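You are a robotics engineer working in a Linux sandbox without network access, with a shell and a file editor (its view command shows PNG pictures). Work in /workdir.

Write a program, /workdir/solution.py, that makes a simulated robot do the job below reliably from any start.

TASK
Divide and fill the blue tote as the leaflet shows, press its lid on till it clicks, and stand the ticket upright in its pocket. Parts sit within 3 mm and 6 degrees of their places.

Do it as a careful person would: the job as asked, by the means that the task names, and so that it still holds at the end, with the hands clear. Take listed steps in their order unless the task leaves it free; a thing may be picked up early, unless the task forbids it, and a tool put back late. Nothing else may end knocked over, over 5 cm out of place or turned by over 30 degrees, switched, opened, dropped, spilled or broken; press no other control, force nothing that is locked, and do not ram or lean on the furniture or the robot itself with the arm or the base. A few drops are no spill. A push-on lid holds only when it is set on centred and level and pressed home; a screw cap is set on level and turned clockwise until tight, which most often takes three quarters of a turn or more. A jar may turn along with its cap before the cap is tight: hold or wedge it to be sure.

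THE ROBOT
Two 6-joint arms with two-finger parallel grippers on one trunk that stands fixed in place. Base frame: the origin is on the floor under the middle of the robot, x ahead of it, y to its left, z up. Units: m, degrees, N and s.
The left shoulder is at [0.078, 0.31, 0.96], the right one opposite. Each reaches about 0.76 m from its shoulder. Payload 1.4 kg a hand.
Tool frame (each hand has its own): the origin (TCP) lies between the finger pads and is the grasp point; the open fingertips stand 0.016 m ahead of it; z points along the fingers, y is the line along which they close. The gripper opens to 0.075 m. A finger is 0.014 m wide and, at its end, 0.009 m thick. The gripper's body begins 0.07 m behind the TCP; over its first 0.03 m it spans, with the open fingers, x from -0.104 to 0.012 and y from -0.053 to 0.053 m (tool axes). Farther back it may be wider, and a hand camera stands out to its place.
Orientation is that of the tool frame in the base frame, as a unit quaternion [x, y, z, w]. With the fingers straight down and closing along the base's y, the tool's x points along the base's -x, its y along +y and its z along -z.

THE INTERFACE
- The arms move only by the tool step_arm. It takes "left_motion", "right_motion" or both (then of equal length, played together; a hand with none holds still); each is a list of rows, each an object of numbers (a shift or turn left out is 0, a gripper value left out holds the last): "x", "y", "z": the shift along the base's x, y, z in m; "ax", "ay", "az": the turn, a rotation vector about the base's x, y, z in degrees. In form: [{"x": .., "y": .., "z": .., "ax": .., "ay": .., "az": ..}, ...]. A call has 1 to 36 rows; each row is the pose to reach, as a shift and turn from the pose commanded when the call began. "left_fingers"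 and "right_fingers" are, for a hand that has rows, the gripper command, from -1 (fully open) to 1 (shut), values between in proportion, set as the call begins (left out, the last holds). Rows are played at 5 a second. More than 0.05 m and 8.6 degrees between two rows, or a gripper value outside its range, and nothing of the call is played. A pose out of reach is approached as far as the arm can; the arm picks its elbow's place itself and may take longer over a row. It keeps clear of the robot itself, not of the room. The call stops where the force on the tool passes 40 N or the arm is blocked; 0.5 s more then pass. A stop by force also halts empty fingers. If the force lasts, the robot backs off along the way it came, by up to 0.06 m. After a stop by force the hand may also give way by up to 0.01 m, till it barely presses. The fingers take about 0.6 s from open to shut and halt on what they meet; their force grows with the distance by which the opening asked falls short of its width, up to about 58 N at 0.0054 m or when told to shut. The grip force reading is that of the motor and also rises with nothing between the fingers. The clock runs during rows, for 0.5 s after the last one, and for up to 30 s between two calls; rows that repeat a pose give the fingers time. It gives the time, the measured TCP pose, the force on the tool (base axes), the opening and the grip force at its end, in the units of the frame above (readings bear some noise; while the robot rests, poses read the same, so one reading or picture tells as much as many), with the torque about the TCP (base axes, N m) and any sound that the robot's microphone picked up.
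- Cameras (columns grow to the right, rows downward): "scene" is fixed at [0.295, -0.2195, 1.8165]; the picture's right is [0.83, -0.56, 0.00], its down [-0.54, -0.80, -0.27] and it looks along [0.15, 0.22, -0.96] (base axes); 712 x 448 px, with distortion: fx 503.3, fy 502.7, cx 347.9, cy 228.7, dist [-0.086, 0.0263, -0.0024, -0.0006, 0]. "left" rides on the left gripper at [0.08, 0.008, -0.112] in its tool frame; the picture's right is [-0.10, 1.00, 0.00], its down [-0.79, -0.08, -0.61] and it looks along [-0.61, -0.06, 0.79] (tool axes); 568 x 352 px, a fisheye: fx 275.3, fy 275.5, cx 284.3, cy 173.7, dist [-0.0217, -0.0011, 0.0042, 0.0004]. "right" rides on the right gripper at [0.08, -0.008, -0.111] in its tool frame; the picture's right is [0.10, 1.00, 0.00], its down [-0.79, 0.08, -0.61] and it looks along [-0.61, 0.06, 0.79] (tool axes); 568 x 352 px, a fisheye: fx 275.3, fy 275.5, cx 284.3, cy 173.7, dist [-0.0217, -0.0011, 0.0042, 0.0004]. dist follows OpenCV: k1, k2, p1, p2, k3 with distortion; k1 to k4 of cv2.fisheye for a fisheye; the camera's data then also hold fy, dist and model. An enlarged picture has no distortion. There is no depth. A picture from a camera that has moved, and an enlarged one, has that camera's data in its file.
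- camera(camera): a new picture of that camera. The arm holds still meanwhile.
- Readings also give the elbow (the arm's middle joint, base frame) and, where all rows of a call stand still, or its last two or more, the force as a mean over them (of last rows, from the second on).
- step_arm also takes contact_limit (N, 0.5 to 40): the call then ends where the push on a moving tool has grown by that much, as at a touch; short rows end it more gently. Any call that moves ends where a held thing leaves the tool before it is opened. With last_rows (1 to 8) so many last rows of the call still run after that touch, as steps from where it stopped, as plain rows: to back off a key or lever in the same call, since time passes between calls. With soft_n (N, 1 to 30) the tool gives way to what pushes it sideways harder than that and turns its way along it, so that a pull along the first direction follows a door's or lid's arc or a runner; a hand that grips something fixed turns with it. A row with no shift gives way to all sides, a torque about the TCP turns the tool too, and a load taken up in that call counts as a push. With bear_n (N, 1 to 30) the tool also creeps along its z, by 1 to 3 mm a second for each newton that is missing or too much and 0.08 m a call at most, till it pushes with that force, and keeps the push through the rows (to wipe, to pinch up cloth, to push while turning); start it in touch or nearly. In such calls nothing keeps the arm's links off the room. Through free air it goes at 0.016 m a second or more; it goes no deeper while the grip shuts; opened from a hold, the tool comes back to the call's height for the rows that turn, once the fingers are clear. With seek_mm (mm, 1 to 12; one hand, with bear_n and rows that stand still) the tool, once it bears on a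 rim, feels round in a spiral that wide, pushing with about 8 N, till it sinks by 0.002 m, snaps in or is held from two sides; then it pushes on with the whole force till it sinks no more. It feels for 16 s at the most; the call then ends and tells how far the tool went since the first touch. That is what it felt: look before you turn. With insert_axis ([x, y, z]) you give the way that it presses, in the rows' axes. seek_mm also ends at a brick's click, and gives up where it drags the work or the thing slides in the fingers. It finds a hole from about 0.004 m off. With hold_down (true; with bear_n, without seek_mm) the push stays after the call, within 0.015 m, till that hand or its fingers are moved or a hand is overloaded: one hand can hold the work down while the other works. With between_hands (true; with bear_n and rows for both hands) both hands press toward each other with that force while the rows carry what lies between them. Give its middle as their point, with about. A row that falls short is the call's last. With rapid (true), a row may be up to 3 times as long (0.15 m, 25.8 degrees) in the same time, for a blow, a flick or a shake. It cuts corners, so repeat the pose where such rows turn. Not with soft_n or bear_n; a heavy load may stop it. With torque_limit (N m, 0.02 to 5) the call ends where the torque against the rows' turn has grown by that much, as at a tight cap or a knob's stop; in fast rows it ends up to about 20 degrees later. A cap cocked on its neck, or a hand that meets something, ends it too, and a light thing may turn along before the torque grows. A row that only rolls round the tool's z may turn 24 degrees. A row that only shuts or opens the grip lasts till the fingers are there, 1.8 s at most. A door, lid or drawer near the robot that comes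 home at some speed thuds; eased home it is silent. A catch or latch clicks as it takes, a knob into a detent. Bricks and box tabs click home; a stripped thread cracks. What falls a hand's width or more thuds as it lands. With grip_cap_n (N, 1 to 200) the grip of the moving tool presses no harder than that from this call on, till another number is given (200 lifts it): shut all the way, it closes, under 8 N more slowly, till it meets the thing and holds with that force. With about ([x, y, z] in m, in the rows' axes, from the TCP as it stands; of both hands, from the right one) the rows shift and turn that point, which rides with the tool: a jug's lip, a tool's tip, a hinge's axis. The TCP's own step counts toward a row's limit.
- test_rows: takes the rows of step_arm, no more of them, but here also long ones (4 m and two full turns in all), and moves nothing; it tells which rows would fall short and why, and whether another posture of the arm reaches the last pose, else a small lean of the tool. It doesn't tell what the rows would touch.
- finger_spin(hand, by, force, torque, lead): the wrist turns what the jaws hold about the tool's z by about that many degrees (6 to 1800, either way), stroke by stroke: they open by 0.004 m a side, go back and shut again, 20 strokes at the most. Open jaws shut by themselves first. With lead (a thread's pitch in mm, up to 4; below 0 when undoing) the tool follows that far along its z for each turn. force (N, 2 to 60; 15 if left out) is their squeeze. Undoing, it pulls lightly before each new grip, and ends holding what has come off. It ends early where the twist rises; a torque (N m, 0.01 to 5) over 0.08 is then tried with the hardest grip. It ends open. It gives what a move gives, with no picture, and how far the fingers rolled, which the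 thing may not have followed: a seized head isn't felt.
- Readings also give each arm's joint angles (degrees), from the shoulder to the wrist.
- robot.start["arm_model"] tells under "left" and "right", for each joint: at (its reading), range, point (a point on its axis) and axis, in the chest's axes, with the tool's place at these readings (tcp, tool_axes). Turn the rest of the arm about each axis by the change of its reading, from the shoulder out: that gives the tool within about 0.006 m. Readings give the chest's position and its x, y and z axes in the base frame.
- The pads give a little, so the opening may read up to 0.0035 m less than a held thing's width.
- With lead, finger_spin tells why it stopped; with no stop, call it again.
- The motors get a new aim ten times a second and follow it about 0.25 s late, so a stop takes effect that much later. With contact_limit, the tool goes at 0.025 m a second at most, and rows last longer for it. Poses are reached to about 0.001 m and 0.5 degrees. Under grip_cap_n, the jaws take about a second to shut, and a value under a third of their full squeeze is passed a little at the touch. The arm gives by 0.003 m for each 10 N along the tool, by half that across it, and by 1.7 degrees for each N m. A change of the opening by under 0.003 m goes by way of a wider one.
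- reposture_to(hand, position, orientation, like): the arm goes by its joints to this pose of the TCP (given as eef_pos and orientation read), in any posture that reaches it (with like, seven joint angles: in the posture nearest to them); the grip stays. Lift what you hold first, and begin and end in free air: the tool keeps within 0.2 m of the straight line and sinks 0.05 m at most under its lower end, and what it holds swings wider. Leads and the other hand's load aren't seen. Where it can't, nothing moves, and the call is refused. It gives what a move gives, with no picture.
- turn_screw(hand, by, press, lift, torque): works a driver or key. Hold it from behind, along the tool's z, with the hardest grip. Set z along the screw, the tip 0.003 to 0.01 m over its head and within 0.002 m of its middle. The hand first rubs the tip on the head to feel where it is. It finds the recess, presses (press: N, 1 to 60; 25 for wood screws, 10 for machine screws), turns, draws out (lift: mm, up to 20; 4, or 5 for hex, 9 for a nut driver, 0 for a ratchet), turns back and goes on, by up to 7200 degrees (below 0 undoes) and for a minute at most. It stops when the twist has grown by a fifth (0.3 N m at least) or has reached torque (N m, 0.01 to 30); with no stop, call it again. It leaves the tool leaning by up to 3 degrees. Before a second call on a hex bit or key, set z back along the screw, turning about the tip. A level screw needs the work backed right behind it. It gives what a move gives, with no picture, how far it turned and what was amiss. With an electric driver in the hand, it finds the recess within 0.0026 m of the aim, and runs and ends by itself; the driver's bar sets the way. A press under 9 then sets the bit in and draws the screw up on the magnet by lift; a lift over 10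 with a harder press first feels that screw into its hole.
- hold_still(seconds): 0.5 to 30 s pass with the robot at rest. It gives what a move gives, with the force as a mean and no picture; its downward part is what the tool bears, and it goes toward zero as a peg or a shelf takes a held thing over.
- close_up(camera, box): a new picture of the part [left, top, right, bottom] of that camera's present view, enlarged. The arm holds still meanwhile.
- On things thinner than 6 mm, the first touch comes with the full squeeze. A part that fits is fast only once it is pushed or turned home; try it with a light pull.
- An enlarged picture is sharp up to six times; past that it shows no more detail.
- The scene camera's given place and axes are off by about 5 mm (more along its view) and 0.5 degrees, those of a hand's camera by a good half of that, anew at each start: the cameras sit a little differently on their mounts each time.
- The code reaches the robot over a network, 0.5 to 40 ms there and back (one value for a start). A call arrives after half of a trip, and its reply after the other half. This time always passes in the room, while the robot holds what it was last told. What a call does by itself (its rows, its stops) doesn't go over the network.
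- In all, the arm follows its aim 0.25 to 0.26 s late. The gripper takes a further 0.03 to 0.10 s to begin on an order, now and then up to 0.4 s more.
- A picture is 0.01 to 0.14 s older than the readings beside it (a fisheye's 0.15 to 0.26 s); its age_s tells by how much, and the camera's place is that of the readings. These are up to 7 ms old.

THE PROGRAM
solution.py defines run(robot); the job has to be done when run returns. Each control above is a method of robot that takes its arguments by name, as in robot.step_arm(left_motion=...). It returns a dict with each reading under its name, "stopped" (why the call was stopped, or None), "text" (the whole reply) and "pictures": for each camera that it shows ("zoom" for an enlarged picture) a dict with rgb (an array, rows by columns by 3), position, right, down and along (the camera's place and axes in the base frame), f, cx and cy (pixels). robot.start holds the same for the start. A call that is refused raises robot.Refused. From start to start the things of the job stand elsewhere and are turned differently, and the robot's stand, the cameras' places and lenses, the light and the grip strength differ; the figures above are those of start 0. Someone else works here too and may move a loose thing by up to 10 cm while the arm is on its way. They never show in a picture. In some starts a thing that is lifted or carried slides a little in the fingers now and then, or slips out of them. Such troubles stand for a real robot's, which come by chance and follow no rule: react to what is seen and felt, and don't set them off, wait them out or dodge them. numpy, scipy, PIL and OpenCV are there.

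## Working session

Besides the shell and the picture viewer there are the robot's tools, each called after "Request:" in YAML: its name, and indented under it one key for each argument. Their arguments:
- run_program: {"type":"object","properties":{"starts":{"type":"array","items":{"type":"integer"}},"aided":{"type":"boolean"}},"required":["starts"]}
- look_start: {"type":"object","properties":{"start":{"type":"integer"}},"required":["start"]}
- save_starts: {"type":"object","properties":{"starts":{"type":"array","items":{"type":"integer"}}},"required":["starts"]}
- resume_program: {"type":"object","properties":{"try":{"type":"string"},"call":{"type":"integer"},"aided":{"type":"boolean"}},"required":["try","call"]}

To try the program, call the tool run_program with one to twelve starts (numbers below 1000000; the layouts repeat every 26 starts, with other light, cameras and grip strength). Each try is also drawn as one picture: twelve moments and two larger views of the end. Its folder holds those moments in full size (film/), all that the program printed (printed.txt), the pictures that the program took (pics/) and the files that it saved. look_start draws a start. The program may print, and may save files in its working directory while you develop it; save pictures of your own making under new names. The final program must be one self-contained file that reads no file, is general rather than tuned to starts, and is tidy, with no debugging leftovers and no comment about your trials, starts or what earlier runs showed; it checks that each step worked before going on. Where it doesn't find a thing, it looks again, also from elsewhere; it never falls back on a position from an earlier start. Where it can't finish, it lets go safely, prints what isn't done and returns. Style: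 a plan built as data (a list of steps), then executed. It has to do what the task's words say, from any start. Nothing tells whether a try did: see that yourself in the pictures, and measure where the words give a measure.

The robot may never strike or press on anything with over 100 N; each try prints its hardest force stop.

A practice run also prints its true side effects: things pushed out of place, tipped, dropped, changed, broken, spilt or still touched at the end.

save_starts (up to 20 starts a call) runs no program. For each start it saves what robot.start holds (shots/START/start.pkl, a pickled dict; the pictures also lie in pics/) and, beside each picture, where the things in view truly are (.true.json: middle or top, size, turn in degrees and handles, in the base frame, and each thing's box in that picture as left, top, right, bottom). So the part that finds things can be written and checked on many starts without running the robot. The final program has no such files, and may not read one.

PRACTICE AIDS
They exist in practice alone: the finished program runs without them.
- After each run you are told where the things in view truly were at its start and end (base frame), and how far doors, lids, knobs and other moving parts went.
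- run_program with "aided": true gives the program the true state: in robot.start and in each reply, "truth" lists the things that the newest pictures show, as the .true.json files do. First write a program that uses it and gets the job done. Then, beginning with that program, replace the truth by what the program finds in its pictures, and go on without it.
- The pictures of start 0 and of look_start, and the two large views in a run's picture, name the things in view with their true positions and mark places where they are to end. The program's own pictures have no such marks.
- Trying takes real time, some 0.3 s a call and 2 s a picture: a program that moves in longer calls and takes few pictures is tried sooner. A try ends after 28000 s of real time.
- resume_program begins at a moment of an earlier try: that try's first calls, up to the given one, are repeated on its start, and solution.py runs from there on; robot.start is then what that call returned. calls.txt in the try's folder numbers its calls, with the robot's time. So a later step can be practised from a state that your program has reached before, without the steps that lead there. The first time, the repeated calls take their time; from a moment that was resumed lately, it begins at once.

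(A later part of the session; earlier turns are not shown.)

Request:
run_program:
  starts: [130,136,138,139,140,141,142,144]
  aided: true

```text
start 130: the program ran to its end; ended at 945 s after 473 calls; force stops 0; side effects: none; picture: runs/036_start130/film.png
truly, at the start (base frame, m): blue tote middle [0.452, -0.001, 0.765], turned 16.0 degrees; long divider middle [0.476, 0.22, 0.765], turned -76.0 degrees; short divider middle [0.549, 0.238, 0.765], turned -76.0 degrees; long divider middle [0.513, 0.229, 0.765], turned -76.0 degrees; short divider middle [0.586, 0.247, 0.765], turned -76.0 degrees; blacked spacer tube middle [0.526, 0.115, 0.77], turned -104.0 degrees; blacked spacer tube middle [0.527, -0.427, 0.77], turned 141.0 degrees; blacked spacer tube middle [0.522, -0.165, 0.77], turned -121.0 degrees; grooved chrome ferrule middle [0.469, -0.13, 0.77], turned -27.0 degrees; grooved chrome ferrule middle [0.469, -0.22, 0.77], turned 127.0 degrees; grooved chrome ferrule middle [0.589, -0.254, 0.77], turned -9.0 degrees; anodised grip sleeve middle [0.596, -0.377, 0.77], turned 52.0 degrees; anodised grip sleeve middle [0.396, 0.128, 0.77], turned 105.0 degrees; anodised grip sleeve middle [0.445, -0.35, 0.77], turned 115.0 degrees; batch ticket middle [0.439, 0.211, 0.768], turned -76.0 degrees; tote lid middle [0.653, -0.009, 0.767], turned -92.0 degrees
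truly, at the end (base frame, m): blue tote middle [0.432, -0.012, 0.765], turned -66.0 degrees; long divider middle [0.449, -0.005, 0.766], turned -66.0 degrees; short divider middle [0.428, 0.01, 0.766], turned 24.0 degrees; long divider middle [0.416, -0.02, 0.766], turned -66.0 degrees; short divider middle [0.439, -0.017, 0.787], turned -66.0 degrees; blacked spacer tube middle [0.526, 0.115, 0.77], turned -104.0 degrees; blacked spacer tube middle [0.527, -0.427, 0.77], turned 141.0 degrees; blacked spacer tube middle [0.522, -0.165, 0.77], turned -121.0 degrees; grooved chrome ferrule middle [0.469, -0.13, 0.77], turned -27.0 degrees; grooved chrome ferrule middle [0.469, -0.22, 0.77], turned 127.0 degrees; grooved chrome ferrule middle [0.589, -0.254, 0.77], turned -9.0 degrees; anodised grip sleeve middle [0.596, -0.377, 0.77], turned 52.0 degrees; anodised grip sleeve middle [0.396, 0.128, 0.77], turned 105.0 degrees; anodised grip sleeve middle [0.445, -0.35, 0.77], turned 115.0 degrees; batch ticket middle [0.428, 0.201, 0.768], turned -71.0 degrees; tote lid middle [0.635, -0.047, 0.767], turned -92.0 degrees
#47 RELAY lid [653.7 -23.2 740. ] [631.9 -61.8 740. ] right 47
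#72 DRAW 2 [7.1 6.8 5.7 6.7 5.3 6.4 4.9 5.5 4.7]
#77 DRAW [ 0.6  0.5  0.5 -0.3  0.  -0. ]
Trouble while trying to slot in a short divider: the short divider doesn't go into its slots
Trouble while trying to slot in a short divider: the short divider doesn't go into its slots
Trouble while trying to slot in a short divider: the short divider doesn't go into its slots
Trouble while trying to slot in a short divider: the short divider doesn't go into its slots
Trouble while trying to slot in a short divider: the short divider doesn't go into its slots
Trouble while trying to slot in a short divider: the short divider doesn't go into its slots
Trouble while trying to slot in a short divider: the hand doesn't come to rest over the tote
Not done: slot in a short divider; stand a red sleeve in its cell; stand a chrome ferrule in its cell; stand a black tube in its cell; press the lid on till it clicks; stand the ticket in its pocket; see that the ticket stands upright
calls 473 time 945.1

start 136: the program ran to its end; ended at 774 s after 390 calls; force stops 0; side effects: pt tote on the floor; pt long0 on the floor; picture: runs/036_start136/film.png
truly, at the start (base frame, m): blue tote middle [0.388, 0.071, 0.765], turned 92.0 degrees; long divider middle [0.378, 0.329, 0.765], turned -85.0 degrees; short divider middle [0.454, 0.335, 0.765], turned -85.0 degrees; long divider middle [0.416, 0.332, 0.765], turned -85.0 degrees; short divider middle [0.491, 0.338, 0.765], turned -85.0 degrees; blacked spacer tube middle [0.373, 0.231, 0.77], turned -172.0 degrees; blacked spacer tube middle [0.499, -0.127, 0.77], turned 80.0 degrees; blacked spacer tube middle [0.485, -0.208, 0.77], turned 168.0 degrees; grooved chrome ferrule middle [0.417, -0.107, 0.77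], turned 13.0 degrees; grooved chrome ferrule middle [0.37, -0.294, 0.77], turned -103.0 degrees; grooved chrome ferrule middle [0.61, 0.253, 0.77], turned -61.0 degrees; anodised grip sleeve middle [0.395, -0.238, 0.77], turned 15.0 degrees; anodised grip sleeve middle [0.624, -0.056, 0.77], turned -34.0 degrees; anodised grip sleeve middle [0.357, -0.101, 0.77], turned 100.0 degrees; batch ticket middle [0.34, 0.325, 0.768], turned -85.0 degrees; tote lid middle [0.594, 0.09, 0.767], turned -90.0 degrees
truly, at the end (base frame, m): blue tote middle [0.103, 0.424, 0.022], turned 53.0 degrees; long divider middle [0.217, 0.281, 0.001], turned -19.0 degrees; short divider middle [0.495, 0.146, 0.744], turned 89.0 degrees; long divider middle [0.119, 0.413, 0.023], turned 52.0 degrees; short divider middle [0.492, 0.339, 0.765], turned -85.0 degrees; blacked spacer tube middle [0.373, 0.231, 0.77], turned -172.0 degrees; blacked spacer tube middle [0.499, -0.127, 0.77], turned 80.0 degrees; blacked spacer tube middle [0.485, -0.208, 0.77], turned 168.0 degrees; grooved chrome ferrule middle [0.417, -0.107, 0.77], turned 13.0 degrees; grooved chrome ferrule middle [0.37, -0.294, 0.77], turned -103.0 degrees; grooved chrome ferrule middle [0.61, 0.253, 0.77], turned -61.0 degrees; anodised grip sleeve middle [0.395, -0.238, 0.77], turned 15.0 degrees; anodised grip sleeve middle [0.624, -0.056, 0.77], turned -34.0 degrees; anodised grip sleeve middle [0.357, -0.101, 0.77], turned 100.0 degrees; batch ticket middle [0.342, 0.323, 0.768], turned -85.0 degrees; tote lid middle [0.594, 0.09, 0.767], turned -90.0 degrees
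Trouble while trying to slot in a short divider: the short divider doesn't go into its slots
Trouble while trying to slot in a short divider: the short divider doesn't go into its slots
Trouble while trying to slot in a short divider: the tote can't be found
Trouble while trying to slot in a short divider: the tote can't be found
#330 FOUND tote [573.6  61.3 758.9] [178.1  18.2  12.1] 0 [(0.67, 450)]
Trouble while trying to slot in a short divider: the tote wasn't where it had been
  #331 None ['heard: thud, thud']
Trouble while trying to slot in a short divider: the tote can't be found
Trouble while trying to slot in a short divider: the tote can't be found
Not done: slot in a short divider; stand a red sleeve in its cell; stand a chrome ferrule in its cell; stand a black tube in its cell; press the lid on till it clicks; stand the ticket in its pocket; see that the ticket stands upright
calls 390 time 774.1

start 138: the program ran to its end; ended at 902 s after 477 calls; force stops 0; side effects: none; picture: runs/036_start138/film.png
truly, at the start (base frame, m): blue tote middle [0.331, 0.177, 0.765], turned -68.0 degrees; long divider middle [0.289, 0.339, 0.765], turned -77.0 degrees; short divider middle [0.363, 0.356, 0.765], turned -77.0 degrees; long divider middle [0.326, 0.348, 0.765], turned -77.0 degrees; short divider middle [0.4, 0.365, 0.765], turned -77.0 degrees; blacked spacer tube middle [0.556, -0.15, 0.77], turned -77.0 degrees; blacked spacer tube middle [0.518, -0.096, 0.77], turned 80.0 degrees; blacked spacer tube middle [0.344, -0.055, 0.77], turned 18.0 degrees; grooved chrome ferrule middle [0.332, -0.349, 0.77], turned -134.0 degrees; grooved chrome ferrule middle [0.38, -0.171, 0.77], turned 90.0 degrees; grooved chrome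 ferrule middle [0.475, -0.144, 0.77], turned -3.0 degrees; anodised grip sleeve middle [0.258, -0.069, 0.77], turned 67.0 degrees; anodised grip sleeve middle [0.531, 0.02, 0.77], turned 102.0 degrees; anodised grip sleeve middle [0.357, -0.226, 0.77], turned 82.0 degrees; batch ticket middle [0.252, 0.33, 0.768], turned -77.0 degrees; tote lid middle [0.505, 0.152, 0.767], turned -98.0 degrees
truly, at the end (base frame, m): blue tote middle [0.338, 0.179, 0.765], turned -23.0 degrees; long divider middle [0.331, 0.162, 0.766], turned -23.0 degrees; short divider middle [0.36, 0.176, 0.766], turned 67.0 degrees; long divider middle [0.345, 0.196, 0.766], turned -23.0 degrees; short divider middle [0.321, 0.192, 0.766], turned 67.0 degrees; blacked spacer tube middle [0.323, 0.146, 0.777], turned -24.0 degrees; blacked spacer tube middle [0.286, 0.164, 0.777], turned 117.0 degrees; blacked spacer tube middle [0.363, 0.13, 0.777], turned 26.0 degrees; grooved chrome ferrule middle [0.376, 0.161, 0.777], turned 9.0 degrees; grooved chrome ferrule middle [0.297, 0.195, 0.777], turned 143.0 degrees; grooved chrome ferrule middle [0.336, 0.178, 0.777], turned 52.0 degrees; anodised grip sleeve middle [0.315, 0.232, 0.777], turned 134.0 degrees; anodised grip sleeve middle [0.352, 0.217, 0.777], turned 169.0 degrees; anodised grip sleeve middle [0.395, 0.2, 0.777], turned 135.0 degrees; batch ticket middle [0.316, 0.125, 0.769], turned 157.0 degrees; tote lid middle [0.34, 0.184, 0.808], turned -23.0 degrees
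The tote is filled and shut, and the ticket stands in its pocket.
calls 477 time 901.6

start 139: the program ran to its end; ended at 1015 s after 506 calls; force stops 0; side effects: none; picture: runs/036_start139/film.png
truly, at the start (base frame, m): blue tote middle [0.433, 0.179, 0.765], turned 61.0 degrees; long divider middle [0.475, 0.372, 0.765], turned -90.0 degrees; short divider middle [0.551, 0.372, 0.765], turned -90.0 degrees; long divider middle [0.513, 0.372, 0.765], turned -90.0 degrees; short divider middle [0.589, 0.372, 0.765], turned -90.0 degrees; blacked spacer tube middle [0.363, 0.356, 0.77], turned 29.0 degrees; blacked spacer tube middle [0.521, -0.198, 0.77], turned 83.0 degrees; blacked spacer tube middle [0.514, -0.094, 0.77], turned 109.0 degrees; grooved chrome ferrule middle [0.428, -0.101, 0.77], turned 135.0 degrees; grooved chrome ferrule middle [0.543, -0.27, 0.77], turned -170.0 degrees; grooved chrome ferrule middle [0.588, 0.245, 0.77], turned -119.0 degrees; anodised grip sleeve middle [0.353, -0.193, 0.77], turned -32.0 degrees; anodised grip sleeve middle [0.571, -0.132, 0.77], turned -144.0 degrees; anodised grip sleeve middle [0.384, -0.02, 0.77], turned -70.0 degrees; batch ticket middle [0.437, 0.371, 0.768], turned -90.0 degrees; tote lid middle [0.601, 0.103, 0.767], turned -93.0 degrees
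truly, at the end (base frame, m): blue tote middle [0.424, 0.175, 0.765], turned -19.0 degrees; long divider middle [0.43, 0.191, 0.766], turned 161.0 degrees; short divider middle [0.406, 0.186, 0.766], turned 71.0 degrees; long divider middle [0.418, 0.156, 0.766], turned 161.0 degrees; short divider middle [0.446, 0.172, 0.766], turned 71.0 degrees; blacked spacer tube middle [0.453, 0.128, 0.777], turned -65.0 degrees; blacked spacer tube middle [0.413, 0.141, 0.777], turned 124.0 degrees; blacked spacer tube middle [0.371, 0.155, 0.777], turned 134.0 degrees; grooved chrome ferrule middle [0.466, 0.16, 0.777], turned -35.0 degrees; grooved chrome ferrule middle [0.384, 0.188, 0.777], turned -98.0 degrees; anodised grip sleeve middle [0.397, 0.226, 0.777], turned 10.0 degrees; anodised grip sleeve middle [0.477, 0.2, 0.777], turned -103.0 degrees; anodised grip sleeve middle [0.435, 0.21, 0.777], turned 18.0 degrees; batch ticket middle [0.406, 0.12, 0.769], turned 161.0 degrees; tote lid middle [0.426, 0.179, 0.808], turned -19.0 degrees; divider stand middle [0.478, 0.367, 0.749], turned -110.0 degrees
#53 DRAW 7 [inf inf inf 7.  inf 6.1 inf 5.3 6.3]
#58 DRAW [ 1.2 -1.4 -0.9  0.   0.3 -0.5]
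#304 FOUND chrome ferrule [ 449.  -101.1  740. ] [11.5  5.7  0. ] 0 [(0.65, 136), (0.52, 116), (0.47, 158), (0.63, 133), (0.69, 167), (0.55, 166), (0.61, 140), (0.48, 160)]
Trouble while trying to stand a chrome ferrule in its cell: the chrome ferrule wasn't where it had been
Trouble while trying to stand a chrome ferrule in its cell: the chrome ferrule stands 2.6 mm off its place
The tote is filled and shut, and the ticket stands in its pocket.
calls 506 time 1014.7

start 140: the program ran to its end; ended at 1060 s after 562 calls; force stops 0; side effects: none; picture: runs/036_start140/film.png
truly, at the start (base frame, m): blue tote middle [0.477, 0.09, 0.765], turned -90.0 degrees; long divider middle [0.528, 0.347, 0.765], turned -106.0 degrees; short divider middle [0.601, 0.326, 0.765], turned -106.0 degrees; long divider middle [0.565, 0.336, 0.765], turned -106.0 degrees; short divider middle [0.638, 0.316, 0.765], turned -106.0 degrees; blacked spacer tube middle [0.584, -0.142, 0.77], turned -69.0 degrees; blacked spacer tube middle [0.377, 0.013, 0.77], turned -47.0 degrees; blacked spacer tube middle [0.492, -0.185, 0.77], turned 158.0 degrees; grooved chrome ferrule middle [0.511, -0.112, 0.77], turned 67.0 degrees; grooved chrome ferrule middle [0.396, -0.046, 0.77], turned -8.0 degrees; grooved chrome ferrule middle [0.628, -0.022, 0.77], turned -80.0 degrees; anodised grip sleeve middle [0.76, -0.183, 0.77], turned 106.0 degrees; anodised grip sleeve middle [0.635, -0.264, 0.77], turned -23.0 degrees; anodised grip sleeve middle [0.479, -0.273, 0.77], turned -80.0 degrees; batch ticket middle [0.491, 0.357, 0.768], turned -106.0 degrees; tote lid middle [0.642, 0.138, 0.767], turned 79.0 degrees
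truly, at the end (base frame, m): blue tote middle [0.449, 0.103, 0.765], turned -32.0 degrees; long divider middle [0.458, 0.118, 0.766], turned 148.0 degrees; long divider middle [0.439, 0.087, 0.766], turned 148.0 degrees; blacked spacer tube middle [0.467, 0.051, 0.777], turned -44.0 degrees; blacked spacer tube middle [0.395, 0.097, 0.777], turned -37.0 degrees; blacked spacer tube middle [0.431, 0.073, 0.777], turned -164.0 degrees; grooved chrome ferrule middle [0.449, 0.104, 0.777], turned 88.0 degrees; grooved chrome ferrule middle [0.412, 0.127, 0.777], turned 17.0 degrees; grooved chrome ferrule middle [0.485, 0.081, 0.777], turned -55.0 degrees; anodised grip sleeve middle [0.506, 0.114, 0.777], turned -153.0 degrees; anodised grip sleeve middle [0.471, 0.137, 0.777], turned 13.0 degrees; anodised grip sleeve middle [0.432, 0.158, 0.777], turned -70.0 degrees; batch ticket middle [0.419, 0.053, 0.769], turned 149.0 degrees; tote lid middle [0.452, 0.107, 0.808], turned 148.0 degrees; divider stand middle [0.527, 0.347, 0.749], turned -125.0 degrees; nail box middle [0.452, -0.645, 0.751], turned -82.0 degrees
#33 FEW ['tote', 'lid', 'rack', 'short divider', 'short divider', 'long divider', 'long divider', 'ticket', 'red sleeve', 'red sleeve', 'chrome ferrule', 'red sleeve', 'chrome ferrule', 'chrome ferrule', 'black tube', 'black tube']
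#47 FEW ['tote', 'lid', 'rack', 'short divider', 'short divider', 'long divider', 'long divider', 'ticket', 'red sleeve', 'red sleeve', 'chrome ferrule', 'red sleeve', 'chrome ferrule', 'chrome ferrule', 'black tube', 'black tube']
#83 DRAW 7 [inf inf inf inf inf inf inf 6.8 inf]
#88 DRAW [ 0.9 -1.1 -0.7 -0.6  0.1 -0.1]
#110 DRAW 7 [7.5 inf inf inf inf inf inf 6.8 inf]
#115 DRAW [-0.3  1.2  0.1 -0.4  0.4  0. ]
#133 DRAW 7 [7.6 inf inf inf inf inf inf 6.9 inf]
#138 DRAW [-1.4  1.6 -0.6 -0.2  0.4 -0. ]
Trouble while trying to stand a black tube in its cell: a black tube is missing
The tote is filled and shut, and the ticket stands in its pocket.
calls 562 time 1059.9

start 141: the program ran to its end; ended at 937 s after 466 calls; force stops 0; side effects: none; picture: runs/036_start141/film.png
truly, at the start (base frame, m): blue tote middle [0.32, 0.146, 0.765], turned -82.0 degrees; long divider middle [0.339, 0.373, 0.765], turned -81.0 degrees; short divider middle [0.415, 0.384, 0.765], turned -81.0 degrees; long divider middle [0.377, 0.379, 0.765], turned -81.0 degrees; short divider middle [0.452, 0.39, 0.765], turned -81.0 degrees; blacked spacer tube middle [0.281, -0.128, 0.77], turned 11.0 degrees; blacked spacer tube middle [0.479, -0.152, 0.77], turned 85.0 degrees; blacked spacer tube middle [0.234, -0.032, 0.77], turned -174.0 degrees; grooved chrome ferrule middle [0.25, -0.22, 0.77], turned 22.0 degrees; grooved chrome ferrule middle [0.309, -0.039, 0.77], turned -98.0 degrees; grooved chrome ferrule middle [0.548, -0.162, 0.77], turned -128.0 degrees; anodised grip sleeve middle [0.405, -0.016, 0.77], turned -98.0 degrees; anodised grip sleeve middle [0.477, -0.085, 0.77], turned -4.0 degrees; anodised grip sleeve middle [0.546, -0.106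, 0.77], turned 175.0 degrees; batch ticket middle [0.302, 0.367, 0.768], turned -81.0 degrees; tote lid middle [0.5, 0.197, 0.767], turned -85.0 degrees
truly, at the end (base frame, m): blue tote middle [0.323, 0.147, 0.765], turned -18.0 degrees; long divider middle [0.317, 0.129, 0.766], turned 162.0 degrees; short divider middle [0.304, 0.158, 0.766], turned 72.0 degrees; long divider middle [0.329, 0.164, 0.766], turned 162.0 degrees; short divider middle [0.345, 0.145, 0.766], turned 72.0 degrees; blacked spacer tube middle [0.272, 0.127, 0.777], turned 38.0 degrees; blacked spacer tube middle [0.313, 0.114, 0.777], turned 143.0 degrees; blacked spacer tube middle [0.354, 0.1, 0.777], turned 168.0 degrees; grooved chrome ferrule middle [0.282, 0.16, 0.777], turned 3.0 degrees; grooved chrome ferrule middle [0.323, 0.148, 0.777], turned -84.0 degrees; grooved chrome ferrule middle [0.364, 0.134, 0.777], turned 116.0 degrees; anodised grip sleeve middle [0.294, 0.199, 0.777], turned -40.0 degrees; anodised grip sleeve middle [0.334, 0.185, 0.777], turned 19.0 degrees; anodised grip sleeve middle [0.375, 0.172, 0.777], turned 129.0 degrees; batch ticket middle [0.305, 0.092, 0.769], turned 162.0 degrees; tote lid middle [0.325, 0.152, 0.808], turned 162.0 degrees
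Trouble while trying to stand a chrome ferrule in its cell: the right arm stopped: stopped in row 9 (right hand): the held thing left the tool; the commanded pose is now the measured one
#230 DROP chrome ferrule [ 543.  -162.8  818.5] [ 307.3 -232.2   72.4]
#232 FOUND chrome ferrule [ 574.4 -276.2  755. ] [  31.4 -113.5   15. ] 90 [(0.56, 160), (0.54, 141)]
#236 FOUND chrome ferrule [368.5 -29.1 740. ] [60.9 11.2  0. ] 0 [(0.6, 166)]
Trouble while trying to stand a chrome ferrule in its cell: the chrome ferrule wasn't where it had been
#292 RELAY chrome ferrule [ 574.4 -276.2  755. ] [ 571.  -246.9  755. ] right 105
The tote is filled and shut, and the ticket stands in its pocket.
calls 466 time 937.2

start 142: the program ran to its end; ended at 754 s after 396 calls; force stops 0; side effects: none; picture: runs/036_start142/film.png
truly, at the start (base frame, m): blue tote middle [0.36, 0.116, 0.765], turned -164.0 degrees; long divider middle [0.432, 0.399, 0.765], turned -124.0 degrees; short divider middle [0.494, 0.356, 0.765], turned -124.0 degrees; long divider middle [0.463, 0.377, 0.765], turned -124.0 degrees; short divider middle [0.526, 0.334, 0.765], turned -124.0 degrees; blacked spacer tube middle [0.314, -0.184, 0.77], turned 171.0 degrees; blacked spacer tube middle [0.407, -0.211, 0.77], turned 147.0 degrees; blacked spacer tube middle [0.517, -0.151, 0.77], turned 7.0 degrees; grooved chrome ferrule middle [0.335, -0.002, 0.77], turned 100.0 degrees; grooved chrome ferrule middle [0.299, -0.128, 0.77], turned -50.0 degrees; grooved chrome ferrule middle [0.534, -0.038, 0.77], turned 54.0 degrees; anodised grip sleeve middle [0.405, -0.035, 0.77], turned 18.0 degrees; anodised grip sleeve middle [0.474, -0.067, 0.77], turned -24.0 degrees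; anodised grip sleeve middle [0.544, 0.028, 0.77], turned -121.0 degrees; batch ticket middle [0.4, 0.42, 0.768], turned -124.0 degrees; tote lid middle [0.547, 0.141, 0.767], turned -88.0 degrees
truly, at the end (base frame, m): blue tote middle [0.362, 0.12, 0.765], turned 146.0 degrees; long divider middle [0.353, 0.105, 0.766], turned 146.0 degrees; long divider middle [0.373, 0.135, 0.766], turned 146.0 degrees; blacked spacer tube middle [0.346, 0.172, 0.777], turned -144.0 degrees; blacked spacer tube middle [0.415, 0.124, 0.777], turned 175.0 degrees; blacked spacer tube middle [0.382, 0.148, 0.777], turned 49.0 degrees; grooved chrome ferrule middle [0.367, 0.117, 0.777], turned 109.0 degrees; grooved chrome ferrule middle [0.326, 0.144, 0.777], turned -50.0 degrees; anodised grip sleeve middle [0.376, 0.063, 0.777], turned 32.0 degrees; anodised grip sleeve middle [0.34, 0.088, 0.777], turned 4.0 degrees; anodised grip sleeve middle [0.305, 0.111, 0.777], turned -139.0 degrees; batch ticket middle [0.394, 0.168, 0.769], turned -34.0 degrees; tote lid middle [0.36, 0.116, 0.809], turned -34.0 degrees; divider stand middle [0.458, 0.38, 0.749], turned -123.0 degrees; nail box middle [0.352, -0.595, 0.751], turned -82.0 degrees; pin packet middle [0.437, -0.595, 0.749], turned -102.0 degrees
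The tote is filled and shut, and the ticket stands in its pocket.
calls 396 time 753.6

start 144: the program ran to its end; ended at 743 s after 395 calls; force stops 0; side effects: none; picture: runs/036_start144/film.png
truly, at the start (base frame, m): blue tote middle [0.372, -0.007, 0.765], turned 89.0 degrees; long divider middle [0.372, 0.239, 0.765], turned -87.0 degrees; short divider middle [0.448, 0.243, 0.765], turned -87.0 degrees; long divider middle [0.41, 0.241, 0.765], turned -87.0 degrees; short divider middle [0.486, 0.245, 0.765], turned -87.0 degrees; blacked spacer tube middle [0.311, 0.14, 0.77], turned -178.0 degrees; blacked spacer tube middle [0.364, -0.26, 0.77], turned 132.0 degrees; blacked spacer tube middle [0.569, -0.312, 0.77], turned 119.0 degrees; grooved chrome ferrule middle [0.657, -0.237, 0.77], turned -59.0 degrees; grooved chrome ferrule middle [0.305, -0.162, 0.77], turned 143.0 degrees; grooved chrome ferrule middle [0.438, -0.3, 0.77], turned 68.0 degrees; anodised grip sleeve middle [0.481, -0.363, 0.77], turned -178.0 degrees; anodised grip sleeve middle [0.537, -0.14, 0.77], turned 5.0 degrees; anodised grip sleeve middle [0.366, -0.17, 0.77], turned 155.0 degrees; batch ticket middle [0.334, 0.238, 0.768], turned -87.0 degrees; tote lid middle [0.544, -0.01, 0.767], turned -90.0 degrees
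truly, at the end (base frame, m): blue tote middle [0.37, -0.002, 0.765], turned 135.0 degrees; long divider middle [0.383, 0.011, 0.766], turned -45.0 degrees; short divider middle [0.381, -0.021, 0.766], turned -135.0 degrees; long divider middle [0.357, -0.015, 0.766], turned -45.0 degrees; short divider middle [0.351, 0.009, 0.766], turned -135.0 degrees; blacked spacer tube middle [0.364, 0.052, 0.777], turned -163.0 degrees; blacked spacer tube middle [0.425, -0.008, 0.777], turned 131.0 degrees; blacked spacer tube middle [0.395, 0.023, 0.777], turned 163.0 degrees; grooved chrome ferrule middle [0.401, -0.031, 0.777], turned 157.0 degrees; grooved chrome ferrule middle [0.371, -0.001, 0.777], turned 113.0 degrees; anodised grip sleeve middle [0.372, -0.059, 0.777], turned -163.0 degrees; anodised grip sleeve middle [0.343, -0.029, 0.777], turned 35.0 degrees; anodised grip sleeve middle [0.313, -0.001, 0.777], turned 155.0 degrees; batch ticket middle [0.41, 0.039, 0.769], turned -45.0 degrees; tote lid middle [0.366, -0.006, 0.808], turned -45.0 degrees; divider stand middle [0.409, 0.241, 0.749], turned -88.0 degrees
The tote is filled and shut, and the ticket stands in its pocket.
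calls 395 time 743.4
```

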